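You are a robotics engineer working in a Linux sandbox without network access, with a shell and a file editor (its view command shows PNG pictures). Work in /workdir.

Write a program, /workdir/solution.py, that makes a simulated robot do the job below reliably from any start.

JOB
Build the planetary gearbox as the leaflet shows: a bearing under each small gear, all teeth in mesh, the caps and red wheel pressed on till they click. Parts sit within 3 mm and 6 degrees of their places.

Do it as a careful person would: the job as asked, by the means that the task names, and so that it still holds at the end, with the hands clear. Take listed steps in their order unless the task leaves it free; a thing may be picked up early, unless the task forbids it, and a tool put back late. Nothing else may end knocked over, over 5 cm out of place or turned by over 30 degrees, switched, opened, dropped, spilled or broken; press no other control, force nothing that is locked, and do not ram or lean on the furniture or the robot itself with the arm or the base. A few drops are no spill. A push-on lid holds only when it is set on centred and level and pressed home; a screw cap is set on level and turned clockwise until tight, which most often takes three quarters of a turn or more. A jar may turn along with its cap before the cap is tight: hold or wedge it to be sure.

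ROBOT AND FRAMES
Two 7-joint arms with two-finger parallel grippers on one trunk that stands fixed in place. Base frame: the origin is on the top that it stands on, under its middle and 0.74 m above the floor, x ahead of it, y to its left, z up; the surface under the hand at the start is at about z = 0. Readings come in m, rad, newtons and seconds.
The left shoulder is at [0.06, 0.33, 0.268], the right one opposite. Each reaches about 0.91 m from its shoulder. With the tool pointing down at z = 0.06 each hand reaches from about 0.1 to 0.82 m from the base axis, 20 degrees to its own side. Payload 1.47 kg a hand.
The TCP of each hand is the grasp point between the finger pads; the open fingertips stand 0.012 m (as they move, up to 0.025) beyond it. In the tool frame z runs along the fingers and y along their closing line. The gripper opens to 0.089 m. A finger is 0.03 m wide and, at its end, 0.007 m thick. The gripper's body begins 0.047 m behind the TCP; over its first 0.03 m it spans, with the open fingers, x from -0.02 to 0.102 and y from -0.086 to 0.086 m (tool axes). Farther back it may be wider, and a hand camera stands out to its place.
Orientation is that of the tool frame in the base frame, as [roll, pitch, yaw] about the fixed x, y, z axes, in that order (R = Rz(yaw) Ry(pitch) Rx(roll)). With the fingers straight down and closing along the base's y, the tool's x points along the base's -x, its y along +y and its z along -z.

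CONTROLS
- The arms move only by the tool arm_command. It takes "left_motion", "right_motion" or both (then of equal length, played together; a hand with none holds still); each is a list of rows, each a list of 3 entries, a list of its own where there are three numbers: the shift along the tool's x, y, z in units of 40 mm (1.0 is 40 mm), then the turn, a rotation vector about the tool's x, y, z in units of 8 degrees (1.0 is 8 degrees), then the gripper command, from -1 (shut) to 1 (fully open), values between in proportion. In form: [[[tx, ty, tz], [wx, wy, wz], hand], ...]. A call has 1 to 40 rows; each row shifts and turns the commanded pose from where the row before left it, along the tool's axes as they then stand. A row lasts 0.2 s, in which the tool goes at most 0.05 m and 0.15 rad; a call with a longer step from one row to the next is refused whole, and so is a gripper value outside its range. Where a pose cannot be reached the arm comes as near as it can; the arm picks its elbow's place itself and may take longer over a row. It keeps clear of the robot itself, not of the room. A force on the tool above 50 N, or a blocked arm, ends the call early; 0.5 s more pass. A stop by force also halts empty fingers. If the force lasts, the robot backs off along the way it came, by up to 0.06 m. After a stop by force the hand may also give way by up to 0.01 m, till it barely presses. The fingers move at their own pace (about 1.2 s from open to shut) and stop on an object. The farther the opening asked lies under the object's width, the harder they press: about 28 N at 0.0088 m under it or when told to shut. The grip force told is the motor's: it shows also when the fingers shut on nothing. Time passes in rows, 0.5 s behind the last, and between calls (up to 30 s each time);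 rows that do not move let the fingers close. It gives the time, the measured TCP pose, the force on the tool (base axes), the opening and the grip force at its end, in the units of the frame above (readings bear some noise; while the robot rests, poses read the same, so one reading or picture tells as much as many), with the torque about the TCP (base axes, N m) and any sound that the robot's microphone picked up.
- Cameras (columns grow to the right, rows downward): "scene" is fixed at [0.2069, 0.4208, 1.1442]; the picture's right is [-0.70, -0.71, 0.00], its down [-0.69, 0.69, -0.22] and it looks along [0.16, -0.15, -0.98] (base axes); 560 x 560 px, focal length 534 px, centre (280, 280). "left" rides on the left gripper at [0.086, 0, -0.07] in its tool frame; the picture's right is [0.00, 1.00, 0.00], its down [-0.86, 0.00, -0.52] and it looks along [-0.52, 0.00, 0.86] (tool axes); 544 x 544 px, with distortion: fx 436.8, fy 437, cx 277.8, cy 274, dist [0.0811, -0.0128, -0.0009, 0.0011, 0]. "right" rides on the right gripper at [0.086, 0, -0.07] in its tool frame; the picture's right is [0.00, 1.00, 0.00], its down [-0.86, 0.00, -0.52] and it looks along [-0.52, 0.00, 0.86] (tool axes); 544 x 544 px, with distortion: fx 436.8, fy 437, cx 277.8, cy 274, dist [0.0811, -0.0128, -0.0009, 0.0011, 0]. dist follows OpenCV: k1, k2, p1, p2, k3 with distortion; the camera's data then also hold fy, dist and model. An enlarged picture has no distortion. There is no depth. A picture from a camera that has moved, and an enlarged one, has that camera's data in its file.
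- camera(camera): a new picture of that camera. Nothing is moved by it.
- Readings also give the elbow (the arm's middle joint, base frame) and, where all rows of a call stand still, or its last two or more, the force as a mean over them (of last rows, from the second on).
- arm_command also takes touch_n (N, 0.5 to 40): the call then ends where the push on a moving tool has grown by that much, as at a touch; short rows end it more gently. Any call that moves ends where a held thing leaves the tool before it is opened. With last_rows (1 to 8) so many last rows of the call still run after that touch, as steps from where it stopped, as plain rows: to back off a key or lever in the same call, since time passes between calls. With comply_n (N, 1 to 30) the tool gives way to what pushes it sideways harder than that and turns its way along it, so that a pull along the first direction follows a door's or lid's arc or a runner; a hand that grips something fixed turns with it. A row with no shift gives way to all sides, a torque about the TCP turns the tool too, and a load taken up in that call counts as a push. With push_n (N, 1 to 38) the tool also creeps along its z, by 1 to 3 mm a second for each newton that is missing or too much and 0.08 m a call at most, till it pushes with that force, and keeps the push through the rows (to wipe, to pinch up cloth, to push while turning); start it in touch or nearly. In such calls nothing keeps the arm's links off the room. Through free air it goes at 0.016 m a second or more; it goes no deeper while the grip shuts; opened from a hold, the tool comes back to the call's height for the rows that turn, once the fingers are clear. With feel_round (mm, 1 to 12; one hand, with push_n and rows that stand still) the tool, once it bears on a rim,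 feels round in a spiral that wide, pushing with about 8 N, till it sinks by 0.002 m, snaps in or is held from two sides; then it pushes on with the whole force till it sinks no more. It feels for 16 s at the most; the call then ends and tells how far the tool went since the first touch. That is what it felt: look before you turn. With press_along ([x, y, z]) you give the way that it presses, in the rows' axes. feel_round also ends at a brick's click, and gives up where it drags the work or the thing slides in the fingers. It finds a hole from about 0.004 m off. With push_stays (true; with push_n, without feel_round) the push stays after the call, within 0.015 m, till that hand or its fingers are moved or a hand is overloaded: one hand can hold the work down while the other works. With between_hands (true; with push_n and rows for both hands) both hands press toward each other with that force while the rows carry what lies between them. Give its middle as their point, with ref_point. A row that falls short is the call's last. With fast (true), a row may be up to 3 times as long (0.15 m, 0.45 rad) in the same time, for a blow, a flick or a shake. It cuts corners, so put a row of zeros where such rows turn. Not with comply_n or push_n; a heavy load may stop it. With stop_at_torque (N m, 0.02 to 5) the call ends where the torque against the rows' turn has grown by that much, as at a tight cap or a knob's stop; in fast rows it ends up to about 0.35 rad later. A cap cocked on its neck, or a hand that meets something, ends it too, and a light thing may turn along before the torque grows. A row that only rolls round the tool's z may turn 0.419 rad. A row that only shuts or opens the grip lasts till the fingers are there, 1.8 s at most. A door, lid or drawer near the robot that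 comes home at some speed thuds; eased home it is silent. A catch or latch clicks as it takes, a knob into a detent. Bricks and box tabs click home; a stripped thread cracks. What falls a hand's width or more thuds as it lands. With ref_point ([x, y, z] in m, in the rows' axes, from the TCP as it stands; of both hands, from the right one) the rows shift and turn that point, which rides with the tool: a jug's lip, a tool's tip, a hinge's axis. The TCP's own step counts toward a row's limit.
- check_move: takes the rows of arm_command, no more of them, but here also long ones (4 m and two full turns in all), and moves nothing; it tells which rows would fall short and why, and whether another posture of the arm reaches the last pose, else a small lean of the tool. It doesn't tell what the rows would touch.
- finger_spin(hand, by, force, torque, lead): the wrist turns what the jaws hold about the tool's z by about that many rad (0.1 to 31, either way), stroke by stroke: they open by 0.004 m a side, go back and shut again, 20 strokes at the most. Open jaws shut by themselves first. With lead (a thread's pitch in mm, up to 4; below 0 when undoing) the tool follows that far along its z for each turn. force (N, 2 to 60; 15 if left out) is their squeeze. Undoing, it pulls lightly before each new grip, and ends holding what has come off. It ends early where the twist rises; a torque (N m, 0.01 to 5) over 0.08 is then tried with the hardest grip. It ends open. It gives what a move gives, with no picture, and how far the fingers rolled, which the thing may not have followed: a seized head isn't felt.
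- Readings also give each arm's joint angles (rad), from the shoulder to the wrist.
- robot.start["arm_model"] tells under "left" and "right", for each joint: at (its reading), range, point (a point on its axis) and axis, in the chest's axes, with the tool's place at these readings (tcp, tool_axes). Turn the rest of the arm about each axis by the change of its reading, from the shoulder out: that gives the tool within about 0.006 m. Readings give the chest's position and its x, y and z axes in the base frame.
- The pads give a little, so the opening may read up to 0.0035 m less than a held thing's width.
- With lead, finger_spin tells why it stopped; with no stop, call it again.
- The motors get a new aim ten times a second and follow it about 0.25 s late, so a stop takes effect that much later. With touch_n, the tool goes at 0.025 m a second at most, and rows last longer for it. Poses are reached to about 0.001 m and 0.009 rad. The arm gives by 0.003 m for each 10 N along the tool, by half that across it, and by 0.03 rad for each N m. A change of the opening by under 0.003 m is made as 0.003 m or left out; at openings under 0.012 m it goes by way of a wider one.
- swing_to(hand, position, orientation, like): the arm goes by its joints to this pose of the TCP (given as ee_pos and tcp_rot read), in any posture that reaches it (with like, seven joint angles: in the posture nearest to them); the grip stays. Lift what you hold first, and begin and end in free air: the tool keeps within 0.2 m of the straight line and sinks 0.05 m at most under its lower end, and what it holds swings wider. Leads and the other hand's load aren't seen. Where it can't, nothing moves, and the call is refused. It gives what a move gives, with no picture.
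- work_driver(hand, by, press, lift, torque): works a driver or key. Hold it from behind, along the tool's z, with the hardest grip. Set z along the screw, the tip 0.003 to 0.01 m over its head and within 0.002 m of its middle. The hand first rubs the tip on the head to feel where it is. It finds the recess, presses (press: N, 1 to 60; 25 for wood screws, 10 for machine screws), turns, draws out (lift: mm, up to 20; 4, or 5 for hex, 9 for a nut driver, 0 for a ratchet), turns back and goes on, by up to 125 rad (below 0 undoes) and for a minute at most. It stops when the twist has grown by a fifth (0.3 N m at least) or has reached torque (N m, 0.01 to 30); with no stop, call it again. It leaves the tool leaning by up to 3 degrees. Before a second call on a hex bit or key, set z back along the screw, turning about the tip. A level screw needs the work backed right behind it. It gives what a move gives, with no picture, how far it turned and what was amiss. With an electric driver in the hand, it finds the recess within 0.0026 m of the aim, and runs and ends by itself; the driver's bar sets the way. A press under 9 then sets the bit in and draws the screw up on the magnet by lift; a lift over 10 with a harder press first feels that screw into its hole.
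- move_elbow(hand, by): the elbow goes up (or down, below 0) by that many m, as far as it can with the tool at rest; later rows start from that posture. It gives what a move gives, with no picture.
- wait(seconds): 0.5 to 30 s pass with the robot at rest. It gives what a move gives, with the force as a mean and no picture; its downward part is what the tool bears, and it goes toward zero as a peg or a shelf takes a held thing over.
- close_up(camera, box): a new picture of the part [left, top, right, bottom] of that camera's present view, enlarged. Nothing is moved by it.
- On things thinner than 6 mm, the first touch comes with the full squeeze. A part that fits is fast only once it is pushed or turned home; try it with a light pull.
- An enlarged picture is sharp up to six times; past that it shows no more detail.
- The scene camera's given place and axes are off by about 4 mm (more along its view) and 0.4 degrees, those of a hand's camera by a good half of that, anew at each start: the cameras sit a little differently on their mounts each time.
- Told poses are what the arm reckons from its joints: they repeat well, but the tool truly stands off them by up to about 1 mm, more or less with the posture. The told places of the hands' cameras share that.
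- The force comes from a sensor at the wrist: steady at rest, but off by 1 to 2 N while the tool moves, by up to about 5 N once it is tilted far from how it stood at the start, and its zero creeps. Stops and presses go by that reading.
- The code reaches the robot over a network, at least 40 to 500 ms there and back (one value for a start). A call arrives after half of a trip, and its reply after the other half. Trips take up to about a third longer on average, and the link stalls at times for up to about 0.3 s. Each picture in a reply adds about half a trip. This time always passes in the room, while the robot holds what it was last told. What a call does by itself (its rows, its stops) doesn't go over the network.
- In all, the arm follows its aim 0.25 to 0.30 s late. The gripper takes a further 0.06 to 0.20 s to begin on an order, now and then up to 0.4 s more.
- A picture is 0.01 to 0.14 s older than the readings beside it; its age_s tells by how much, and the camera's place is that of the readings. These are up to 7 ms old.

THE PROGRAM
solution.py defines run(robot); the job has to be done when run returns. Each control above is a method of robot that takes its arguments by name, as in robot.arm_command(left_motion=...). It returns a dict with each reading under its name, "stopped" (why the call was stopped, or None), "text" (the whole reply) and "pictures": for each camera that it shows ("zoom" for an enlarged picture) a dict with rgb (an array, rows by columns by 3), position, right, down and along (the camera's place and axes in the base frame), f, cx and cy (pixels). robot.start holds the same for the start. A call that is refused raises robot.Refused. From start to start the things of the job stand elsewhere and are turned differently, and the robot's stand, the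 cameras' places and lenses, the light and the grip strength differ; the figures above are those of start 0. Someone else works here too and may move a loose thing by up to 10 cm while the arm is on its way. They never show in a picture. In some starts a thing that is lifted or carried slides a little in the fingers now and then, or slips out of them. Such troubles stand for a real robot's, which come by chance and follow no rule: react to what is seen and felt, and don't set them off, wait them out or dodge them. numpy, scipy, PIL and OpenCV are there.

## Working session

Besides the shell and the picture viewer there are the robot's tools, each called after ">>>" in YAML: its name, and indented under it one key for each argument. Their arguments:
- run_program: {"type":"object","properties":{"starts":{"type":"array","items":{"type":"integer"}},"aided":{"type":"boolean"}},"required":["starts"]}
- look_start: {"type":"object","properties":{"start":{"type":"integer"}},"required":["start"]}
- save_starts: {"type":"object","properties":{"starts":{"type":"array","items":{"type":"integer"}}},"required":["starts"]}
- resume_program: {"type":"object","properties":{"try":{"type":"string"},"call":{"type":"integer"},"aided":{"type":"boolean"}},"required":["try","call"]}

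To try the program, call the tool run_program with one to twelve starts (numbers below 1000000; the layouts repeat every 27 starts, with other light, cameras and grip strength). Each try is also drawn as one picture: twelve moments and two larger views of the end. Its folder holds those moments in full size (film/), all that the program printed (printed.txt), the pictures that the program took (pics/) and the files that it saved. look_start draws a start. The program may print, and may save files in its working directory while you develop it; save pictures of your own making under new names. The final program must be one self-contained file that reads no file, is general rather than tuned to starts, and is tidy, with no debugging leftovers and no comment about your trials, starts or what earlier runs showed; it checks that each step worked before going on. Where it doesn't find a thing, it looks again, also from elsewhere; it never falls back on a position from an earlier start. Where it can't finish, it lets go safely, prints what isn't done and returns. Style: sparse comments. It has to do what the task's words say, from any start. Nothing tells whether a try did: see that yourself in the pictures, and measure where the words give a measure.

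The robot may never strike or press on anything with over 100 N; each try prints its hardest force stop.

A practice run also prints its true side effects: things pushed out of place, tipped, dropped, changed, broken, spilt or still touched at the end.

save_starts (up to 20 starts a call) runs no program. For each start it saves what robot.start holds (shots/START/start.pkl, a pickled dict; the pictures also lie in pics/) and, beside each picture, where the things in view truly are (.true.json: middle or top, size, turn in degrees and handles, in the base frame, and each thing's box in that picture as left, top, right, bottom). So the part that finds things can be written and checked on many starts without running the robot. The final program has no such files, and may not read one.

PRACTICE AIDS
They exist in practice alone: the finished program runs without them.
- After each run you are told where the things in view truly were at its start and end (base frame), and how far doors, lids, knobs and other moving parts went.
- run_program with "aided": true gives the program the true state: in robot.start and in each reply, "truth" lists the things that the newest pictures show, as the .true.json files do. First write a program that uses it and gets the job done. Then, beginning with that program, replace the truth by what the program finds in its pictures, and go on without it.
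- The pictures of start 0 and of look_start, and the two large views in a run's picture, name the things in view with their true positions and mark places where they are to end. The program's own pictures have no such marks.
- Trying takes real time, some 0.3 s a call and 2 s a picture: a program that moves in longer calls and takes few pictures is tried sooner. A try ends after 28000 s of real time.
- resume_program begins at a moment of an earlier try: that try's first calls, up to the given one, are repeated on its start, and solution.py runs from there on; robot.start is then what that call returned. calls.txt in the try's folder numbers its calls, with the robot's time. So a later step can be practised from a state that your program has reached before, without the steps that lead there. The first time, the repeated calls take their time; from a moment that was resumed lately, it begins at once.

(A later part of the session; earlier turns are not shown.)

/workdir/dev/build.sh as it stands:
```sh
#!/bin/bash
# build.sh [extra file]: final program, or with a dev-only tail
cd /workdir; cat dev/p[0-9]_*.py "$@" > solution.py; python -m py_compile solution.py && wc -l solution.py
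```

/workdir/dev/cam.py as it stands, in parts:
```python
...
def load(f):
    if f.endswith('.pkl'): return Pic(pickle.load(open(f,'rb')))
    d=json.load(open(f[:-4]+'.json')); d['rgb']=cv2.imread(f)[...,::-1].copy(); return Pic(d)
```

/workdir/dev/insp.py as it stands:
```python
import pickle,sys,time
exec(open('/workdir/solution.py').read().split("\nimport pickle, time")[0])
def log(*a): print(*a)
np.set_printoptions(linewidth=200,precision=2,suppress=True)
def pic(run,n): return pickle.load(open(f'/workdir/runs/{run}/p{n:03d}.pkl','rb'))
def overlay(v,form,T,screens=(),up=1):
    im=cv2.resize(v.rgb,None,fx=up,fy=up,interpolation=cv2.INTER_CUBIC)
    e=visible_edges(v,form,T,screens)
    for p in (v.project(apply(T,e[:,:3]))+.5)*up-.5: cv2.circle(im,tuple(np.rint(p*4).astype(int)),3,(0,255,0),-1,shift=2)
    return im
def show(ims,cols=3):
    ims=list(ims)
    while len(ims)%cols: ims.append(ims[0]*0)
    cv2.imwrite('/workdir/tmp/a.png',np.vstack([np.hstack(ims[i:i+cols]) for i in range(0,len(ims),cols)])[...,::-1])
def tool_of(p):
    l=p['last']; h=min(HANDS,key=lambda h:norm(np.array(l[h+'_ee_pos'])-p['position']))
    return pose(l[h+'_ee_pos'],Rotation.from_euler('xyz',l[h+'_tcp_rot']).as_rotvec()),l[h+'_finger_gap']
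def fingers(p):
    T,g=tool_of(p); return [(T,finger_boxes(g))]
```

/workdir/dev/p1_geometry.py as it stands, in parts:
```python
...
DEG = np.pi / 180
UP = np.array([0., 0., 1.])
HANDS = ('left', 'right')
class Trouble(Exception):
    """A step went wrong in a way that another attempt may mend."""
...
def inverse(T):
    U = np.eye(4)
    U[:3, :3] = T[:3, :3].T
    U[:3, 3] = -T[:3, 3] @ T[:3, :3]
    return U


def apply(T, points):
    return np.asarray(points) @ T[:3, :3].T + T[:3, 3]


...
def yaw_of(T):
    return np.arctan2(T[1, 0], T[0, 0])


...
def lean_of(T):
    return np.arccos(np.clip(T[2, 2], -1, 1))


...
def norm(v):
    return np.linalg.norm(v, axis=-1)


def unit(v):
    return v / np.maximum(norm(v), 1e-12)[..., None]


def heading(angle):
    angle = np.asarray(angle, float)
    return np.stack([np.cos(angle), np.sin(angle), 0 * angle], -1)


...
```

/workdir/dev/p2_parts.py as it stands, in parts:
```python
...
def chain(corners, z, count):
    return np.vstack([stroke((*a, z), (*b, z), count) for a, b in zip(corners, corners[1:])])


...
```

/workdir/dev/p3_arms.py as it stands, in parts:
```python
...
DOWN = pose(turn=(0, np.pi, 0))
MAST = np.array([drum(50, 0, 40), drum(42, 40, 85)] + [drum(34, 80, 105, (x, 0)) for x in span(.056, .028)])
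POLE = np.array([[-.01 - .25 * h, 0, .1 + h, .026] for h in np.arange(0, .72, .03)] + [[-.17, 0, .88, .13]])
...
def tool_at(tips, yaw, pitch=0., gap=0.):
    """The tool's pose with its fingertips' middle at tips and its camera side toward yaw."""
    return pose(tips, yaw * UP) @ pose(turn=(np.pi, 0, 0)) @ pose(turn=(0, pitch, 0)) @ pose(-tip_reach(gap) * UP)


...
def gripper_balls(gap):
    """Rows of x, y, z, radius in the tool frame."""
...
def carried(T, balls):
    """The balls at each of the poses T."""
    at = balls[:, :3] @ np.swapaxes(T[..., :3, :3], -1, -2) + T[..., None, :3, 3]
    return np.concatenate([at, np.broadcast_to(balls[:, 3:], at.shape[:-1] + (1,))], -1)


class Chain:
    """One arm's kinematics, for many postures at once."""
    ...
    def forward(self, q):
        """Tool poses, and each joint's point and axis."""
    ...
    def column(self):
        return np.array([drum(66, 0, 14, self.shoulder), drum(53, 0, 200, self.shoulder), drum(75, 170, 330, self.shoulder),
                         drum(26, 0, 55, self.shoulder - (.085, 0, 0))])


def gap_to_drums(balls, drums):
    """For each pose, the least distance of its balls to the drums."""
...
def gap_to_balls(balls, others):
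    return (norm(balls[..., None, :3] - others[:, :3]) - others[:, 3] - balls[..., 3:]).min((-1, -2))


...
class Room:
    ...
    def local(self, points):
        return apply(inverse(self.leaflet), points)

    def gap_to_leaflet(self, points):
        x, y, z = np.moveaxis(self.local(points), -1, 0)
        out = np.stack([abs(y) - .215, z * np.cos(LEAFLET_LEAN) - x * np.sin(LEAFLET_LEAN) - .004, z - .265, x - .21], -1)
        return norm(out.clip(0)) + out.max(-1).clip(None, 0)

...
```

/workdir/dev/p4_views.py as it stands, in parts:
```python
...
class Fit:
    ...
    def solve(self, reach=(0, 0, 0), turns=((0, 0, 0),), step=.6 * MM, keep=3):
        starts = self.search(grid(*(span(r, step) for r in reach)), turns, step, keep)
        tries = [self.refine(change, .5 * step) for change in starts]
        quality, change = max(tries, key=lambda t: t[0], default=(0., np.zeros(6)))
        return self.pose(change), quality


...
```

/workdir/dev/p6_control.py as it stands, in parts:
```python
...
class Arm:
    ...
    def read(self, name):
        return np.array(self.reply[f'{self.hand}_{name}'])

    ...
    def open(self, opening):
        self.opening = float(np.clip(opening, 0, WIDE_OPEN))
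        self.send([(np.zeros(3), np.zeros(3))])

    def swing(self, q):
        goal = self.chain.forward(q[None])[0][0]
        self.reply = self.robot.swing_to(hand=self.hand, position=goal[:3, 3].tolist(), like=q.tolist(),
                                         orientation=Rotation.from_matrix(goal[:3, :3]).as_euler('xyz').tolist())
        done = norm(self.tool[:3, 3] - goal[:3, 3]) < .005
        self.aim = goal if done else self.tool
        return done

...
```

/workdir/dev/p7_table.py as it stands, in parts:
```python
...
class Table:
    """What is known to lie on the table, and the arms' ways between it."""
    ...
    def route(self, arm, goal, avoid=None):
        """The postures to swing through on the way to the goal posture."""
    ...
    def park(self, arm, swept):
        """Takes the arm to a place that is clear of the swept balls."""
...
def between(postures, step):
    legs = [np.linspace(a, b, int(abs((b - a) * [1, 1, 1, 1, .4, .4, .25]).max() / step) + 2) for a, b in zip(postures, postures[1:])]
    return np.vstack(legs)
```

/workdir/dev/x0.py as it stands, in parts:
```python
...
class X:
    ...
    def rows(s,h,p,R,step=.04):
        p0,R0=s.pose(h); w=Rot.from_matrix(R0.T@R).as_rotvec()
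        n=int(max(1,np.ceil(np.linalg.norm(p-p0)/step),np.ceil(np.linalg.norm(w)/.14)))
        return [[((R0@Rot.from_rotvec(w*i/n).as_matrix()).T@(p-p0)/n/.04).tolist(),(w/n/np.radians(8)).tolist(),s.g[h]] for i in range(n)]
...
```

```bash
cd /workdir; cat > dev/e_probe.py <<'E'


import pickle
def log(*a): pass
def self_gap(table, arm, q, body):
    gripper, links = carried(arm.chain.forward(q)[0], body), arm.chain.balls(q)
    balls = np.concatenate([links, gripper], 1)
    other = table.other(arm)
    return np.min([gap_to_drums(links, np.vstack([MAST, other.chain.column()])), gap_to_drums(gripper, table.room.drums),
                   gap_to_balls(balls, POLE), gap_to_balls(balls, other.balls())], 0)

def world_gap(table, arm, q, body):
    gripper, links = carried(arm.chain.forward(q)[0], body), arm.chain.balls(q)
    balls = np.concatenate([links, gripper], 1)
    x, y, _ = np.moveaxis(table.room.local(balls[..., :3]), -1, 0)
    return np.minimum((np.minimum(table.room.gap_to_leaflet(balls[..., :3]), .27 - .12 * abs(y) - x) - balls[..., 3]).min(1), (balls[..., 2] - balls[..., 3]).min(1) - .04)

def run(robot):
    table = Table(robot)
    rng = np.random.default_rng(int(robot.start['pictures']['scene']['rgb'].sum()))
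    out = []
    print(robot.check_move(right_motion=[[[.3/.04, -.05/.04, 0], [0, 0, 0], 1]])['text'][:600])
    for arm in table.arms:
        arm.open(.036)
    for arm in table.arms:
        other = table.other(arm)
        try:
            table.park(other, np.array([[.2, 0, .3, .3], [0, 0, .3, .2], [*arm.chain.shoulder, .3]]))
        except Trouble as e:
            print(e)
        n = 0
        for it in range(4000):
            if n >= 45: break
            c = [np.zeros(3), np.zeros(3), other.chain.shoulder * (1, 1, 0), other.chain.shoulder * (1, 1, 0), arm.chain.shoulder * (1, 1, 0)][rng.integers(5)]
            a = rng.uniform(0, 2 * np.pi); yaw = rng.uniform(0, 2 * np.pi); pitch = rng.choice([0, 0, 0, 15, -15, 30, -30]) * DEG
            z = rng.uniform(.08, .16)
            rs = np.arange(.30, .03, -.006)
            q, fine = arm.chain.solve([tool_at(c + r * heading(a) + z * UP, yaw, pitch) for r in rs])
            body = arm.body()
            g = self_gap(table, arm, q, body); w = world_gap(table, arm, q, body)
            ok = fine & (w > .03)
            deep = np.flatnonzero(g < -.015)
            if not len(deep): continue
            j = deep[0]
            safe = np.flatnonzero(g[:j] > .075)
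            if not len(safe): continue
            i = safe[-1]
            if not ok[i:j + 1].all() or abs(np.diff(q[i:j + 1], axis=0)).max() > .2: continue
            try:
                way = table.route(arm, q[i], other.balls())
                for b in way[1:]:
                    a0 = arm.joints
                    try:
                        arm.swing(b); out.append(dict(kind='way', hand=arm.hand, a=a0, b=b, other=other.joints, ok=True))
                    except robot.Refused as why:
                        out.append(dict(kind='way', hand=arm.hand, a=a0, b=b, other=other.joints, ok=False, why=str(why)))
                        raise Trouble('x')
            except Trouble:
                continue
            n += 1
            for k in range(j, i, -1):
                a0 = arm.joints
                try:
                    t0 = arm.reply['clock']
                    arm.swing(q[k])
                    out.append(dict(kind='probe', hand=arm.hand, a=a0, b=q[k], other=other.joints, ok=True, got=arm.joints, stopped=arm.reply['stopped'], text=arm.reply['text'][:200]))
                    with contextlib.suppress(robot.Refused):
                        arm.swing(q[i])
                    break
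                except robot.Refused as why:
                    out.append(dict(kind='probe', hand=arm.hand, a=a0, b=q[k], other=other.joints, ok=False, why=str(why)))
            pickle.dump(out, open('probe.pkl', 'wb'))
    pickle.dump(robot.start, open('start.pkl', 'wb'))
E
dev/build.sh dev/e_probe.py; python - <<'E'
import pickle,numpy as np
leaf=pickle.load(open('/workdir/dev/leaf.pkl','rb'))
for s in range(27): print(s,np.round(leaf[s],2),end='; ')
E
```

```text
1755 solution.py
0 [ 0.52  0.06 -0.84]; 1 [0.51 0.18 0.07]; 2 [ 0.5   0.02 -0.09]; 3 [0.52 0.23 0.14]; 4 [ 0.47  0.03 -0.66]; 5 [0.51 0.05 0.12]; 6 [0.44 0.34 0.02]; 7 [ 0.53  0.08 -0.86]; 8 [ 0.54 -0.21 -1.47]; 9 [ 0.51 -0.    0.66]; 10 [ 0.53  0.22 -0.17]; 11 [ 0.53  0.14 -0.93]; 12 [ 0.49  0.07 -0.84]; 13 [ 0.53 -0.03  0.58]; 14 [ 0.58  0.06 -0.7 ]; 15 [ 0.53 -0.02  0.75]; 16 [0.52 0.11 0.  ]; 17 [ 0.45  0.08 -0.14]; 18 [0.48 0.14 0.05]; 19 [0.5  0.04 0.19]; 20 [ 0.53 -0.1   0.63]; 21 [ 0.52 -0.   -0.8 ]; 22 [0.48 0.03 0.07]; 23 [ 0.36 -0.23 -1.43]; 24 [ 0.49  0.05 -0.89]; 25 [ 0.46 -0.04 -0.73]; 26 [ 0.45  0.07 -0.86]; 
```

>>> run_program:
  starts: [1,16,19]
  aided: true

```text
start 1: the program ran to its end; ended at 686 s after 580 calls; force stops 0; side effects: none; picture: runs/013_start1/film.png
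truly, at the start (base frame, m): gearbox base middle [0.258, 0.246, 0.03], turned -83.0 degrees; ball bearing middle [0.467, 0.418, 0.016], turned -101.0 degrees; ball bearing middle [0.459, 0.378, 0.016], turned -101.0 degrees; ball bearing middle [0.452, 0.339, 0.016], turned -101.0 degrees; ball bearing middle [0.444, 0.3, 0.016], turned -101.0 degrees; sun gear middle [0.359, 0.39, 0.025], turned 102.0 degrees; planet gear middle [0.396, 0.578, 0.013], turned 18.0 degrees; planet gear middle [0.157, 0.563, 0.013], turned -92.0 degrees; planet gear middle [0.105, 0.649, 0.013], turned -141.0 degrees; ring gear middle [0.2, 0.435, 0.008], turned -108.0 degrees; spacer middle [0.376, 0.193, 0.015], turned 125.0 degrees; spacer middle [0.094, -0.01, 0.015], turned 64.0 degrees; spacer middle [0.398, 0.064, 0.015], turned 74.0 degrees; spacer middle [0.366, 0.115, 0.015], turned 13.0 degrees; cover frame middle [0.224, 0.052, 0.014], turned -79.0 degrees; locking cap middle [0.358, -0.089, 0.008], turned -65.0 degrees
truly, at the end (base frame, m): gearbox base middle [0.258, 0.246, 0.03], turned -83.0 degrees; ball bearing middle [0.467, 0.418, 0.016], turned -101.0 degrees; ball bearing middle [0.459, 0.378, 0.016], turned -101.0 degrees; ball bearing middle [0.452, 0.339, 0.016], turned -101.0 degrees; ball bearing middle [0.444, 0.3, 0.016], turned -101.0 degrees; sun gear middle [0.359, 0.39, 0.025], turned 102.0 degrees; planet gear middle [0.396, 0.578, 0.013], turned 18.0 degrees; ring gear middle [0.2, 0.435, 0.008], turned -108.0 degrees; spacer middle [0.376, 0.193, 0.015], turned 125.0 degrees; spacer middle [0.094, -0.01, 0.015], turned 64.0 degrees; spacer middle [0.398, 0.064, 0.015], turned 74.0 degrees; spacer middle [0.366, 0.115, 0.015], turned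 13.0 degrees; cover frame middle [0.224, 0.052, 0.014], turned -79.0 degrees; locking cap middle [0.358, -0.089, 0.008], turned -65.0 degrees; locking cap middle [0.457, 0.065, 0.008], turned 50.0 degrees; locking cap middle [0.554, -0.158, 0.008], turned 73.0 degrees
every row is in reach

start 16: the program ran to its end; ended at 816 s after 510 calls; force stops 0; side effects: none; picture: runs/013_start16/film.png
truly, at the start (base frame, m): gearbox base middle [0.307, 0.04, 0.03], turned -90.0 degrees; ball bearing middle [0.441, 0.334, 0.016], turned -104.0 degrees; ball bearing middle [0.431, 0.296, 0.016], turned -104.0 degrees; ball bearing middle [0.421, 0.257, 0.016], turned -104.0 degrees; ball bearing middle [0.411, 0.218, 0.016], turned -104.0 degrees; sun gear middle [0.452, 0.443, 0.025], turned -53.0 degrees; planet gear middle [0.18, 0.4, 0.013], turned 34.0 degrees; planet gear middle [0.338, 0.233, 0.013], turned -18.0 degrees; planet gear middle [0.33, 0.348, 0.013], turned 25.0 degrees; ring gear middle [0.216, 0.205, 0.008], turned -91.0 degrees; spacer middle [0.153, -0.273, 0.015], turned 69.0 degrees; spacer middle [0.422, -0.313, 0.015], turned -11.0 degrees; spacer middle [0.489, -0.358, 0.015], turned 19.0 degrees; cover frame middle [0.284, -0.14, 0.014], turned -80.0 degrees; locking cap middle [0.44, -0.156, 0.008], turned -23.0 degrees; locking cap middle [0.419, -0.352, 0.008], turned -129.0 degrees
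truly, at the end (base frame, m): gearbox base middle [0.307, 0.04, 0.03], turned -90.0 degrees; ball bearing middle [0.441, 0.334, 0.016], turned -104.0 degrees; ball bearing middle [0.431, 0.296, 0.016], turned -104.0 degrees; ball bearing middle [0.421, 0.257, 0.016], turned -104.0 degrees; ball bearing middle [0.411, 0.218, 0.016], turned -104.0 degrees; sun gear middle [0.452, 0.443, 0.025], turned -53.0 degrees; planet gear middle [0.18, 0.4, 0.013], turned 34.0 degrees; planet gear middle [0.338, 0.233, 0.013], turned -18.0 degrees; planet gear middle [0.33, 0.348, 0.013], turned 25.0 degrees; ring gear middle [0.216, 0.205, 0.008], turned -91.0 degrees; spacer middle [0.153, -0.273, 0.015], turned 69.0 degrees; spacer middle [0.422, -0.313, 0.015], turned -11.0 degrees; spacer middle [0.489, -0.358, 0.015], turned 19.0 degrees; cover frame middle [0.284, -0.14, 0.014], turned -80.0 degrees; locking cap middle [0.44, -0.156, 0.008], turned -23.0 degrees; locking cap middle [0.419, -0.352, 0.008], turned -129.0 degrees
right hand would fall short: row 1 (row 1: the arm would meet the robot's body; short by 0.011 m and 0.0 rad; no clear posture reaches the last pose from here; it does with the tool turned by [-0.367, -0.367, 0.0] rad about the base axes)

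start 19: the program ran to its end; ended at 754 s after 467 calls; force stops 0; side effects: none; picture: runs/013_start19/film.png
truly, at the start (base frame, m): gearbox base middle [0.287, 0.061, 0.03], turned 0.0 degrees; ball bearing middle [0.395, 0.3, 0.016], turned -90.0 degrees; ball bearing middle [0.395, 0.26, 0.016], turned -90.0 degrees; ball bearing middle [0.395, 0.22, 0.016], turned -90.0 degrees; ball bearing middle [0.395, 0.18, 0.016], turned -90.0 degrees; sun gear middle [0.527, 0.407, 0.025], turned -71.0 degrees; planet gear middle [0.333, 0.402, 0.013], turned 99.0 degrees; planet gear middle [0.406, 0.394, 0.013], turned -4.0 degrees; planet gear middle [0.258, 0.419, 0.013], turned 34.0 degrees; ring gear middle [0.217, 0.264, 0.008], turned -83.0 degrees; spacer middle [0.195, -0.36, 0.015], turned -137.0 degrees; spacer middle [0.111, -0.087, 0.015], turned -164.0 degrees; spacer middle [0.429, -0.283, 0.015], turned 147.0 degrees; spacer middle [0.429, -0.018, 0.015], turned -53.0 degrees; cover frame middle [0.307, -0.142, 0.012], turned -21.0 degrees; locking cap middle [0.472, -0.268, 0.008], turned -87.0 degrees
truly, at the end (base frame, m): gearbox base middle [0.287, 0.061, 0.03], turned 0.0 degrees; ball bearing middle [0.395, 0.3, 0.016], turned -90.0 degrees; ball bearing middle [0.395, 0.26, 0.016], turned -90.0 degrees; ball bearing middle [0.395, 0.22, 0.016], turned -90.0 degrees; ball bearing middle [0.395, 0.18, 0.016], turned -90.0 degrees; sun gear middle [0.527, 0.407, 0.025], turned -71.0 degrees; planet gear middle [0.333, 0.402, 0.013], turned 99.0 degrees; planet gear middle [0.406, 0.394, 0.013], turned -4.0 degrees; planet gear middle [0.258, 0.419, 0.013], turned 34.0 degrees; ring gear middle [0.217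, 0.264, 0.008], turned -83.0 degrees; spacer middle [0.195, -0.36, 0.015], turned -137.0 degrees; spacer middle [0.111, -0.087, 0.015], turned -164.0 degrees; spacer middle [0.429, -0.283, 0.015], turned 147.0 degrees; spacer middle [0.429, -0.018, 0.015], turned -53.0 degrees; cover frame middle [0.307, -0.142, 0.012], turned -21.0 degrees; locking cap middle [0.472, -0.268, 0.008], turned -87.0 degrees
right hand would fall short: row 1 (row 1: the arm would meet the robot's body; short by 0.031 m and 0.0 rad; no clear posture reaches the last pose from here)
```

```bash
cd /workdir; cat > tmp/pr.py <<'E'
exec(open('/workdir/dev/insp.py').read().split("def log")[0])
np.set_printoptions(linewidth=220,precision=0,suppress=True)
import glob
R=[]
for d in sorted(glob.glob('/workdir/runs/013_*')):
    st=pickle.load(open(d+'/start.pkl','rb')); ch={h:Chain(st,h) for h in HANDS}
    out=pickle.load(open(d+'/probe.pkl','rb'))
    for o in out:
        o['ch']=ch[o['hand']]; o['och']=ch[HANDS[o['hand']=='left']]
    R+=out
def cats(o,q):
    body=gripper_balls(.036); ch,och=o['ch'],o['och']
    gr,li=carried(ch.forward(q)[0],body),ch.balls(q)
    ol=och.balls(o['other'][None])[0]; og=carried(och.forward(o['other'][None])[0][0],body)
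    return np.array([gap_to_drums(gr,MAST),gap_to_drums(li,MAST),gap_to_balls(gr,POLE),gap_to_balls(li,POLE),gap_to_drums(gr,och.column()),gap_to_drums(li,och.column()),gap_to_drums(gr,ch.column()),gap_to_balls(np.concatenate([gr,li],1),np.vstack([ol,og]))]).T*1000
names='gM lM gP lP gOC lOC gC arm'.split()
if __name__=='__main__':
    from collections import Counter
    print(Counter((o['kind'],o['ok'],o.get('why')) for o in R))
    by={n:[] for n in names}
    prev=None
    for o in R:
        if o['kind']=='probe' and o['ok']:
            c=cats(o,o['b'][None])[0]
            by[names[c.argmin()]].append((round(c.min()),prev is not None and not prev['ok'] and prev['kind']=='probe'))
        prev=o
    for n in names: print(n,sorted(g for g,r in by[n] if r),'unrefused',sum(not r for g,r in by[n]))
    for o in R:
        if o['kind']=='way' and not o['ok']:
            c=cats(o,between([o['a'],o['b']],.03)); T=o['ch'].forward(between([o['a'],o['b']],.03))[0][:,:3,3]
            dev=norm(T-np.linspace(T[0],T[-1],len(T))).max()
            print('way',o['hand'],c.min(0),'dev',round(dev,2),'sink',round(min(T[0,2],T[-1,2])-T[:,2].min(),2),o['why'][:30])
E
python tmp/pr.py
```

```text
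Counter({('probe', False, 'it found no way there; nothing moved'): 683, ('way', True, None): 304, ('probe', True, None): 270, ('way', False, 'it found no way there; nothing moved'): 12})
gM [-15, -15, -15, -14, -13, -13, -13, -11, -10, -8, -4, 3] unrefused 17
lM [] unrefused 0
gP [-15, -15, -14, -14, -12, -11, -11, -10, -10, -10, -10, -9, -9, -8, -7, -7, -7, -6, -6, -6, -6, -6, -6, -6, -5, -5, -4, -4, -4, -4, -3, -3, -3, -2, -1, -1, 0, 0, 0, 0, 1, 1, 1, 5, 6, 7] unrefused 9
lP [-13, -13, -13, -11, -11, -9, -9, -3, -2, 20, 23] unrefused 18
gOC [-11, -10, -8, -7, -6, -5, -5, -5, -5, -3, -2, 2, 4, 8, 8, 9, 9, 15, 20, 24, 24, 24, 27, 27, 29, 35, 36, 40, 40, 40, 43, 44, 47, 48, 50, 61, 65] unrefused 2
lOC [29] unrefused 0
gC [-15, -14, -14, -13, -13, -13, -13, -13, -12, -12, -12, -12, -12, -12, -11, -11, -11, -11, -11, -11, -10, -10, -10, -10, -10, -10, -10, -9, -9, -9, -8, -8, -8, -8, -7, -7, -7, -7, -6, -6, -6, -6, -6, -6, -6, -6, -5, -5, -5, -5, -5, -5, -5, -5, -5, -4, -4, -4, -4, -4, -3, -3, -3, -3, -3, -3, -3, -2, -2, -2, -2, -2, -2, -1, -1, -1, -1, 0, 0, 1, 1, 1, 2, 3, 3, 3, 4, 4, 6, 6, 6, 7, 8, 9, 9, 10, 14, 17, 20] unrefused 15
arm [] unrefused 3
way left [172. 245.  21.  50. 273. 314.  79. 277.] dev 0.46 sink 0.0 it found no way there; nothing
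way right [ 76. 165. 116.  49. 275. 308.  78. 302.] dev 0.34 sink 0.0 it found no way there; nothing
way right [ 81. 155. 102. 131.  79. 153.  77.  94.] dev 0.49 sink 0.01 it found no way there; nothing
way right [ 93. 221.  18.  33. 280. 292.  77. 281.] dev 0.35 sink 0.0 it found no way there; nothing
way left [ 87. 188. 103. 105.  81.  88.  77.  94.] dev 0.53 sink 0.0 it found no way there; nothing
way left [ 76. 157.  75. 108.  92. 118.  81. 117.] dev 0.47 sink 0.0 it found no way there; nothing
way right [ 76. 147.  92.  70. 244. 258.  78. 222.] dev 0.41 sink 0.0 it found no way there; nothing
way left [136. 202. 192. 171.  80. 169.  79.  85.] dev 0.54 sink 0.0 it found no way there; nothing
way left [ 93. 163. 117. 134.  76. 158.  78.  96.] dev 0.47 sink 0.0 it found no way there; nothing
way left [ 62. 181.  23.  48. 287. 305.  76. 290.] dev 0.4 sink 0.0 it found no way there; nothing
way right [160. 230. 207. 130.  77.  94.  79.  85.] dev 0.56 sink 0.0 it found no way there; nothing
way right [ 83. 200. 139. 155.  77. 100.  79.  89.] dev 0.5 sink 0.0 it found no way there; nothing
```

```bash
cd /workdir; cat > tmp/pr2.py <<'E'
__name__='x'
exec(open('/workdir/tmp/pr.py').read())
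prev=None; rows=[]
for o in R:
    if o['kind']=='probe' and o['ok']:
        c=cats(o,o['b'][None])[0]
        if c.argmin() in (4,5,7) or c.min()>10:
            T=o['ch'].forward(o['b'][None])[0][0]
            ref=prev is not None and not prev['ok'] and prev['kind']=='probe'
            sh=(o['och'] if c.argmin() in (4,5,7) else o['ch']).shoulder
            loc=apply(inverse(T),np.r_[sh[:2],T[2,3]+.1])
            rows.append((c.min(),names[c.argmin()],o['hand'][0],int(ref),c[[3,4,5,6,7]],'z',round(T[2,3]*1000),'col in tool',loc[:2]*1000,'pitch',round(lean_of(T@DOWN)/DEG),'dir',round(np.arctan2(*(T[:2,3]-sh[:2])[::-1])/DEG),'oq1',round(o['other'][0]*o['och'].signs[0]/DEG)))
    prev=o
for r in sorted(rows,key=lambda r:r[0]): print(*r[1:])
E
python tmp/pr2.py
```

```text
gOC r 0 [135. -19.   4. 411. -17.] z 169 col in tool [ -1. 126.] pitch 0 dir -40 oq1 -141
arm r 0 [118.  18.  32. 485. -18.] z 174 col in tool [  83. -135.] pitch 15 dir -29 oq1 -141
arm r 0 [109.   0.  22. 535. -18.] z 140 col in tool [  19. -143.] pitch 0 dir -2 oq1 -141
arm r 0 [117.  -5.   1. 488. -18.] z 106 col in tool [-110.  -62.] pitch 0 dir -20 oq1 -141
gOC r 0 [ 90. -16.   1. 398.  -5.] z 169 col in tool [ -50. -117.] pitch 15 dir -60 oq1 -141
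gOC r 1 [135. -11.  21. 422.  11.] z 145 col in tool [ -30. -133.] pitch 30 dir -68 oq1 -141
gOC r 1 [133. -10.  18. 450.  23.] z 137 col in tool [ -34. -132.] pitch 15 dir -50 oq1 1
gOC r 1 [131.  -8.  45. 509.  11.] z 117 col in tool [110. -84.] pitch 30 dir 8 oq1 -141
gOC r 1 [132.  -7.  10. 431.   4.] z 138 col in tool [-132.    1.] pitch 0 dir -44 oq1 -141
gOC l 1 [122.  -6.  46. 378.  53.] z 145 col in tool [152.  71.] pitch 0 dir 63 oq1 2
gOC r 1 [149.  -5.  55. 388.  14.] z 182 col in tool [143.  76.] pitch 15 dir -60 oq1 -141
gOC r 1 [140.  -5.  10. 430.  -5.] z 181 col in tool [-128.   32.] pitch 0 dir -39 oq1 -141
gOC r 1 [144.  -5.  52. 473.  15.] z 173 col in tool [163.  61.] pitch 0 dir -22 oq1 -141
gOC r 1 [ 71.  -5.  17. 391.  27.] z 144 col in tool [  79. -103.] pitch 15 dir -72 oq1 -141
gOC r 1 [106.  -3.  68. 377.  47.] z 130 col in tool [138. -70.] pitch 30 dir -43 oq1 1
gOC r 1 [113.  -2.  18. 525.   5.] z 113 col in tool [-80. 103.] pitch 15 dir 11 oq1 -141
gOC r 1 [171.   2.  91. 436.  21.] z 154 col in tool [169.  19.] pitch 30 dir -35 oq1 1
gOC r 1 [157.   4.  51. 452.  21.] z 162 col in tool [-131.   39.] pitch 30 dir -23 oq1 -141
gOC l 1 [158.   8.  97. 385.  52.] z 129 col in tool [175.  -5.] pitch 30 dir 48 oq1 1
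gOC r 1 [140.   8.  28. 426.  40.] z 168 col in tool [ -41. -144.] pitch 0 dir -46 oq1 1
gOC l 1 [132.   9.  95. 362.  44.] z 164 col in tool [170.  38.] pitch 30 dir 50 oq1 1
gOC l 1 [119.   9.  95. 350.  42.] z 171 col in tool [169.  40.] pitch 30 dir 54 oq1 1
gC r 1 [233. 415. 386.  14. 342.] z 143 col in tool [-131.  -39.] pitch 30 dir 36 oq1 -1
gOC r 1 [156.  15.  52. 429.  45.] z 127 col in tool [-133.  -34.] pitch 30 dir -46 oq1 -141
gC r 1 [140. 362. 328.  17. 243.] z 109 col in tool [-121.  -66.] pitch 30 dir 52 oq1 -141
gOC l 1 [153.  20. 109. 365.  54.] z 153 col in tool [185.  -1.] pitch 30 dir 53 oq1 2
gC l 1 [232. 425. 390.  20. 347.] z 107 col in tool [-116.   87.] pitch 30 dir -22 oq1 1
lP l 1 [ 20. 301. 311. 264. 233.] z 123 col in tool [-390.    0.] pitch 15 dir -131 oq1 1
lP l 1 [ 23. 304. 325. 201. 242.] z 178 col in tool [-297.  110.] pitch 30 dir -127 oq1 1
gOC r 1 [126.  24.  46. 388.  53.] z 140 col in tool [  13. -168.] pitch 0 dir -60 oq1 1
gOC r 1 [137.  24.  40. 402.  57.] z 152 col in tool [ -79. -141.] pitch 0 dir -51 oq1 -1
gOC r 1 [108.  24.  51. 359.  58.] z 125 col in tool [-29. 168.] pitch 15 dir -54 oq1 1
gOC r 1 [140.  27.  76. 364.  72.] z 130 col in tool [173.  96.] pitch 0 dir -57 oq1 -1
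gOC l 1 [ 97.  27.  66. 366.  73.] z 129 col in tool [-147.  -24.] pitch 30 dir 56 oq1 2
lOC r 1 [ 90.  48.  29. 346.  39.] z 128 col in tool [102. 149.] pitch 30 dir -55 oq1 1
gOC l 1 [128.  29.  46. 385.  51.] z 163 col in tool [ 78. 149.] pitch 0 dir 61 oq1 1
gOC r 1 [180.  35. 105. 388.  63.] z 138 col in tool [193.  82.] pitch 15 dir -47 oq1 1
gOC r 1 [123.  36.  58. 367.  57.] z 170 col in tool [  24. -178.] pitch 0 dir -65 oq1 1
gOC l 1 [112.  40.  58. 366.  61.] z 141 col in tool [ 69. 166.] pitch 0 dir 68 oq1 2
gOC l 1 [ 78.  40.  59. 343.  61.] z 157 col in tool [-32. 181.] pitch 30 dir 56 oq1 2
gOC l 1 [ 98.  40.  67. 325.  65.] z 154 col in tool [ -90. -157.] pitch 15 dir 62 oq1 1
gOC r 1 [111.  43.  73. 328.  77.] z 142 col in tool [-176.   15.] pitch 15 dir -65 oq1 -1
gOC r 1 [130.  44.  82. 353.  82.] z 139 col in tool [-143.  -92.] pitch 30 dir -75 oq1 1
gOC l 1 [119.  47.  64. 317.  69.] z 175 col in tool [-186.    4.] pitch 0 dir 68 oq1 1
gOC r 1 [ 91.  48.  88. 319.  79.] z 169 col in tool [ 122. -139.] pitch 30 dir -61 oq1 1
gOC l 1 [130.  50.  58. 367.  71.] z 167 col in tool [-151.   98.] pitch 0 dir 62 oq1 1
gOC r 1 [127.  61. 135. 302.  76.] z 150 col in tool [190. 101.] pitch 30 dir -75 oq1 1
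gOC r 1 [103.  65.  76. 313.  75.] z 183 col in tool [-176.  -91.] pitch 0 dir -77 oq1 1
```

```bash
cd /workdir; cat > tmp/pr3.py <<'E'
__name__='x'
exec(open('/workdir/tmp/pr.py').read())
prev=None; rows=[]
for o in R:
    if o['kind']=='probe' and o['ok']:
        c=cats(o,o['b'][None])[0]
        ref=prev is not None and not prev['ok'] and prev['kind']=='probe'
        if c.argmin() in (4,5,7) and ref and abs(o['other'][0])<.2:
            ch,och=o['ch'],o['och']; body=gripper_balls(.036)
            T=ch.forward(o['b'][None])[0][0]; U=och.forward(o['other'][None])[0][0]
            li,ol=ch.balls(o['b'][None])[0],och.balls(o['other'][None])[0]
            A={'g':carried(T,body),'w':li[14:],'f':li[7:14]}; B={'g':carried(U,body),'w':ol[14:],'f':ol[7:14],'e':ol[5:7],'u':ol[:5]}
            d=np.array([gap_to_balls(a[None],b)[0] for a in A.values() for b in B.values()])*1000
            rows.append((c.min(),o['hand'][0],d,T[:3,3]*1000,U[:3,3]*1000,round(yaw_of(U)/DEG)))
    prev=o
print([a+b for a in 'gwf' for b in 'gwfeu'])
for r in sorted(rows,key=lambda r:r[0]): print(round(r[0]),*r[1:])
E
python tmp/pr3.py
```

```text
['gg', 'gw', 'gf', 'ge', 'gu', 'wg', 'ww', 'wf', 'we', 'wu', 'fg', 'fw', 'ff', 'fe', 'fu']
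-10 r [ 51.  94. 117. 228.  40.  23.  42.  42. 196.  56.  79.  90.  68. 191.  87.] [146. 229. 137.] [321. 330. 265.] 86
-6 l [122. 158. 150. 213.  53. 120. 131.  94. 174.  70. 162. 185. 149. 204. 128.] [ 137. -181.  145.] [ 320. -330.  264.] 86
-3 r [112. 166. 185. 259.  47. 138. 158. 157. 247.  99. 208. 227. 208. 244. 137.] [151. 245. 130.] [321. 330. 265.] 86
2 r [ 41.  77. 126. 241.  41.  21.  44.  84. 285. 127.  88. 105. 113. 270. 163.] [174. 252. 154.] [321. 330. 265.] 86
8 l [ 78. 143. 179. 258.  52.  56. 122. 145. 286. 132. 126. 182. 183. 273. 163.] [ 156. -223.  129.] [ 320. -330.  264.] 86
8 r [ 45. 106. 102. 203.  41.  75.  77.  40. 168.  59. 134. 130.  96. 184. 113.] [164. 222. 168.] [321. 330. 265.] 86
9 l [ 91. 151. 169. 237.  44. 102. 152. 149. 264. 122. 171. 219. 199. 258. 171.] [ 152. -220.  164.] [ 320. -330.  264.] 86
9 l [103. 160. 171. 230.  42. 119. 168. 157. 258. 119. 191. 236. 210. 256. 176.] [ 144. -213.  171.] [ 320. -330.  264.] 86
20 l [ 88. 152. 176. 246.  54.  84. 142. 151. 284. 138. 154. 205. 196. 275. 181.] [ 155. -206.  153.] [ 320. -330.  264.] 86
24 r [ 86. 151. 148. 217.  53. 114. 125.  89. 177.  71. 174. 178. 144. 203. 124.] [145. 185. 140.] [321. 330. 265.] 86
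24 r [ 82. 125. 127. 217.  57.  87.  99.  67. 180.  69. 133. 153. 123. 202. 120.] [161. 203. 152.] [320. 331. 264.] -86
24 r [143. 185. 179. 222.  58. 157. 176. 131. 174.  72. 205. 219. 188. 226. 136.] [160. 195. 125.] [321. 330. 265.] 86
27 r [106. 152. 165. 251.  72.  98. 125. 108. 212. 103. 146. 188. 165. 237. 148.] [169. 165. 130.] [320. 331. 264.] -86
27 l [130. 179. 194. 261.  73. 119. 167. 164. 247.  96. 189. 236. 213. 243. 140.] [ 123. -235.  129.] [ 320. -330.  264.] 86
29 r [157. 203. 196. 224.  66. 173. 199. 143. 154.  39. 208. 217. 171. 192. 110.] [193. 142. 128.] [321. 330. 265.] 86
29 l [ 81. 145. 132. 206.  51. 114. 116.  78. 170.  70. 160. 172. 136. 199. 133.] [ 143. -184.  163.] [ 320. -330.  264.] 86
35 r [ 81. 113. 148. 268.  73.  63.  81.  98. 273. 138. 134. 150. 147. 268. 172.] [190. 189. 138.] [321. 330. 265.] 86
36 r [104. 154. 138. 202.  57. 134. 129.  86. 167.  79. 195. 186. 146. 200. 146.] [135. 167. 170.] [321. 330. 265.] 86
40 l [111. 178. 166. 216.  61. 140. 151. 110. 176.  79. 179. 205. 168. 212. 139.] [ 126. -163.  141.] [ 320. -330.  264.] 86
40 l [109. 172. 187. 202.  61. 182. 218. 146. 145.  66. 216. 237. 185. 199. 135.] [ 173. -160.  157.] [ 320. -330.  264.] 86
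40 l [151. 196. 175. 212.  65. 165. 187. 137. 175.  84. 205. 238. 200. 231. 162.] [ 139. -179.  154.] [ 320. -330.  264.] 86
43 r [130. 179. 177. 237.  77. 134. 166. 138. 214.  95. 189. 233. 203. 243. 161.] [126. 189. 142.] [320. 331. 264.] -86
44 r [141. 174. 188. 261.  82. 127. 146. 149. 255. 108. 197. 212. 192. 249. 159.] [ 96. 193. 139.] [321. 330. 265.] 86
47 l [126. 167. 144. 202.  69. 143. 138.  93. 169.  84. 187. 196. 155. 205. 156.] [ 129. -157.  175.] [ 320. -330.  264.] 86
48 r [122. 163. 178. 217.  79. 207. 229. 181. 194. 100. 258. 271. 238. 264. 194.] [138. 188. 169.] [321. 330. 265.] 86
50 l [115. 150. 137. 211.  71. 121. 122.  85. 177.  81. 166. 180. 145. 207. 145.] [ 145. -171.  167.] [ 320. -330.  264.] 86
61 r [175. 207. 219. 238.  76. 178. 196. 194. 289. 155. 245. 260. 237. 284. 211.] [109. 146. 150.] [321. 330. 265.] 86
65 r [170. 191. 153. 191.  75. 177. 163. 107. 158.  90. 235. 220. 170. 202. 168.] [106. 137. 183.] [321. 330. 265.] 86
```

```bash
cd /workdir; cat > tmp/pr4.py <<'E'
__name__='x'
exec(open('/workdir/tmp/pr.py').read())
prev=None; D=[]
for o in R:
    if o['kind']=='probe' and o['ok']:
        c=cats(o,o['b'][None])[0]
        ref=prev is not None and not prev['ok'] and prev['kind']=='probe'
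        if c.argmin() in (4,5,7) and ref and abs(o['other'][0])<.2 and c.min()>5:
            ch,och=o['ch'],o['och']; body=gripper_balls(.036)
            T=ch.forward(o['b'][None])[0][0]
            b=np.vstack([carried(T,body),ch.balls(o['b'][None])[0]]); b[:,:3]-=och.shoulder
            if o['hand']=='left': b[:,1]*=-1
            D.append(b); oq=o['other']
    prev=o
D=np.array(D); print(len(D), oq*100, och.balls(oq[None])[0][:7]*1000-np.r_[och.shoulder*1000,0])
rng=np.random.default_rng(0); res=[]
for i in range(60):
    r=least_squares(lambda x:gap_to_balls(D,x[None])*1000,np.r_[rng.uniform(-.3,.3,3),.1],loss='soft_l1',f_scale=3,bounds=([-.5]*3+[0],[.5]*3+[.35]))
    res.append((r.cost,r.x*1000,r.fun))
for r in sorted(res,key=lambda r:r[0])[:12:3]: print(r)
E
python tmp/pr4.py
```

```text
24 [   2.  -78.   -2.  258.   -1.  134. -149.] [[ -41.   -1.   42.   75.]
 [ -82.   -2.   84.   75.]
 [-123.   -2.  126.   75.]
 [-164.   -3.  167.   75.]
 [-205.   -4.  209.   75.]
 [-167.   -4.  246.   85.]
 [-150.   -5.  322.   70.]]
(np.float64(109.95766629441543), array([  52., -447.,  500.,  108.]), array([-2., -3.,  6.,  1., -1.,  1., -2., -5.,  8.,  3.,  5.,  2.,  2.,  9.,  0., -2., -3.,  1., -1., -1., -3.,  5., -5., -5.]))
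(np.float64(109.95766631150474), array([  52., -447.,  500.,  108.]), array([-2., -3.,  6.,  1., -1.,  1., -2., -5.,  8.,  3.,  5.,  2.,  2.,  9.,  0., -2., -3.,  1., -1., -1., -3.,  5., -5., -5.]))
(np.float64(222.37973327939267), array([-25., -61., -14.,  81.]), array([ -1.,  -7.,   1.,  -8.,   4., -13.,  -7.,  -0.,   0.,  -1.,   8.,   2.,   3.,   3.,   0.,   2.,   4.,  -4.,   5.,   8., -15.,  -8.,  -8.,   3.]))
(np.float64(222.37973327944457), array([-25., -61., -14.,  81.]), array([ -1.,  -7.,   1.,  -8.,   4., -13.,  -7.,  -0.,   0.,  -1.,   8.,   2.,   3.,   3.,   0.,   2.,   4.,  -4.,   5.,   8., -15.,  -8.,  -8.,   3.]))
```

View /workdir/runs/013_start16/film.png

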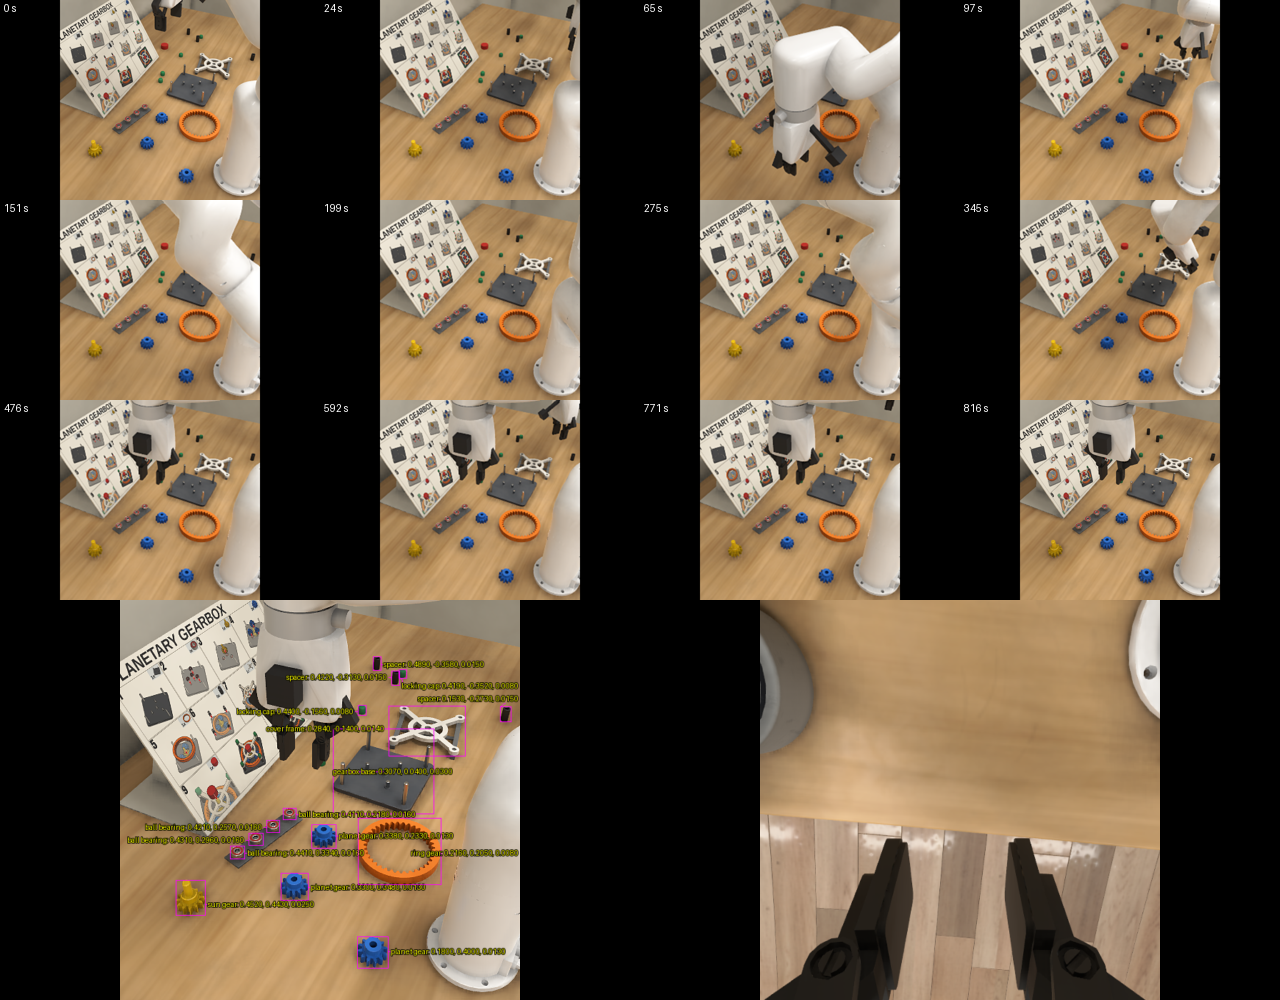

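```bash
cd /workdir; cat > tmp/pr5.py <<'E'
__name__='x'
exec(open('/workdir/tmp/pr.py').read())
body=gripper_balls(.036)
prev=None; D=[]
def frames(ch,q):
    _,p,a=ch.forward(q[None]); p,a=p[0],a[0]
    up=unit(p[2]-p[1]); side=a[1]*ch.signs[0]
    return p[1],np.array([np.cross(side,up)*ch.signs[0],side,up])
for o in R:
    if o['kind']=='probe' and o['ok']:
        ref=prev is not None and not prev['ok'] and prev['kind']=='probe'
        q=(o['b']+prev['b'])/2 if ref else o['b']
        c=cats(o,q[None])[0]; ch,och=o['ch'],o['och']
        T=ch.forward(q[None])[0][0]; gr=carried(T,body); b=np.vstack([gr,ch.balls(q[None])[0]])
        k=c.argmin()
        if k in (4,5,7): p,F=frames(och,o['other']); use=b
        elif k==6: p,F=frames(ch,q); use=gr
        else: prev=o; continue
        D.append((k,ref,c,np.c_[(use[:,:3]-p)@F.T,use[:,3]]))
    prev=o
O=[d for d in D if d[0]!=6]
B=np.array([d[3] for d in O]); ref=np.array([d[1] for d in O]); base=np.array([d[2][[4,5]].min() for d in O])
def gap(x): return np.minimum(gap_to_balls(B,x[:8].reshape(2,4))*1000,base+x[8]*1000)
def f(x):
    g=gap(x); return np.r_[np.where(ref,g,g.clip(None,0)),(x[:8]-[0,.05,0,.08,0,.03,.1,.08])*30]
rng=np.random.default_rng(0); res=[]
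for i in range(30):
    r=least_squares(f,np.r_[rng.uniform(-.1,.1,3),.08,rng.uniform(-.1,.1,3),.08,0],loss='soft_l1',f_scale=3)
    res.append((r.cost,r.x*1000,np.sort(r.fun[:-8])))
for r in sorted(res,key=lambda r:r[0])[:6:2]: print(r)
x=sorted(res,key=lambda r:r[0])[0][1]/1000
C=[d for d in D if d[0]==6]
g=gap_to_balls(np.array([d[3] for d in C]),x[:8].reshape(2,4))*1000
print([(round(d[2][6]),round(a)) for d,a in sorted(zip(C,g),key=lambda t:t[0][2][6]) if d[1]][-25:])
print(np.sort(g)[:20])
E
python tmp/pr5.py
```

```text
(np.float64(327.0227161856459), array([-34., 102.,  19.,  56.,   1.,  72., -18.,  44.,   9.]), array([-12., -10., -10.,  -9.,  -8.,  -7.,  -5.,  -4.,  -3.,  -2.,  -2.,  -2.,  -2.,  -1.,  -1.,  -1.,  -1.,  -0.,   0.,   0.,   0.,   0.,   0.,   1.,   1.,   1.,   1.,   1.,   1.,   1.,   1.,   1.,   2.,   2.,   2.,
         4.,   6.,   7.,   7.,   8.,   9.,  11.,  20.]))
(np.float64(355.73598001316515), array([ -25.,   58.,   11.,   80.,  -81.,  124., -110.,   18.,    9.]), array([-13., -10., -10.,  -8.,  -7.,  -6.,  -6.,  -6.,  -5.,  -5.,  -4.,  -3.,  -2.,  -1.,  -1.,  -0.,  -0.,  -0.,   0.,   0.,   0.,   0.,   0.,   0.,   1.,   1.,   1.,   1.,   1.,   1.,   1.,   2.,   2.,   3.,   3.,
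         4.,   4.,   5.,   6.,   8.,  10.,  11.,  20.]))
(np.float64(362.7605597211543), array([-26.,  59.,   8.,  80.,  -0.,  30., 100.,  80.,   9.]), array([-14., -13., -10.,  -9.,  -7.,  -7.,  -7.,  -7.,  -6.,  -5.,  -4.,  -3.,  -2.,  -2.,  -1.,  -1.,  -1.,  -0.,  -0.,   0.,   0.,   0.,   1.,   1.,   1.,   1.,   1.,   1.,   2.,   2.,   2.,   2.,   2.,   3.,   4.,
         4.,   4.,   5.,   6.,   7.,   9.,  11.,  21.]))
[(-4, 59), (-4, 9), (-3, 54), (-3, 20), (-3, 49), (-2, -1), (-2, 11), (-2, 62), (-1, 67), (0, 6), (0, 37), (1, 30), (1, 39), (2, 49), (3, 13), (3, 36), (3, 42), (4, -8), (6, 47), (6, 0), (6, 3), (8, 68), (11, 62), (14, 71), (17, 75)]
[-8. -8. -6. -6. -3. -1. -0.  2.  2.  3.  4.  4.  5.  6.  7.  9. 10. 11. 12. 13.]
```

```bash
cd /workdir; ls -d runs/0{08,09,10,11,12}_* | wc -l; grep -E "LOST|slipped|left the tool" runs/0*/log.txt | cut -c1-170; echo; grep -h "in hand \[" runs/012*/log.txt | python -c "
import sys,re,numpy as np
R=[]
for l in sys.stdin:
    m=re.findall(r'\[([-\d.,]+)\]',l); R.append([*map(float,m[0].split(',')),*map(float,m[1].split(',')),float(l.split('ray')[1].split()[0]),float(l.split(' q ')[1])])
R=np.array(R); np.set_printoptions(precision=2,suppress=True,linewidth=200)
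print(len(R)); print(np.percentile(R,[1,10,50,90,99],axis=0)); print(R[(np.linalg.norm(R[:,:3],axis=1)>2.5)|(np.linalg.norm(R[:,3:5],axis=1)>4)])
"; sed -n '/p2[6-9]\]/p;/p30\]/p' runs/012_start55/log.txt | cut -c1-150
```

```text
27
runs/012_start65/log.txt:[194 346s p64] STOP arm_command stopped in row 9 (left hand): the held thing left the tool; the commanded pose is now the measured one
runs/012_start65/log.txt:[194 346s p64] TROUBLE the ring has slipped out
runs/012_start65/log.txt:[194 346s p64] LOST ring [475.60,479.20,104.10]

288
[[-1.57 -0.58 -0.87 -0.37 -1.04 -0.76 -0.85  0.66]
 [-1.1  -0.31 -0.27 -0.17 -0.62 -0.18 -0.24  0.78]
 [-0.33  0.01  0.55  0.01 -0.17 -0.    0.6   0.88]
 [ 0.43  0.33  1.66  0.16  0.13  0.28  1.75  0.93]
 [ 1.06  0.64  2.21  0.48  0.54  0.73  2.57  0.95]]
[[ 0.56  0.24  6.2   0.01  0.19 -0.19  4.12  0.81]
 [ 0.65  0.26  6.19 -0.1   0.4  -0.25  4.04  0.82]
 [-0.42  0.13 -2.58 -0.1  -0.71 -0.08 -1.66  0.75]
 [-1.62 -0.07  2.4  -0.37 -0.44 -0.    2.87  0.9 ]
 [-1.38 -0.06  2.17 -0.05 -0.23 -0.    2.53  0.88]]
[78 147s p27] measured bearing [451.11,339.51,15.52] yaw 0.00 lean 0.02 q 0.91
[81 154s p27] closed 22.10 [-0.01,0.29,-0.68] [-0.40,0.30,0.50]
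[84 158s p28] in hand [-0.94,-0.08,0.14] [0.07,-0.59,0.00] ray 0.75 q 0.89
[88 169s p28] plan right [434.52,210.76,3.40] False pitch 0.00
[93 176s p30] measured bearing [437.83,216.72,15.68] yaw -0.00 lean 0.02 q 0.41
[93 176s p30] TROUBLE what looked like a bearing is none
[93 176s p30] ---- bearing 1
```

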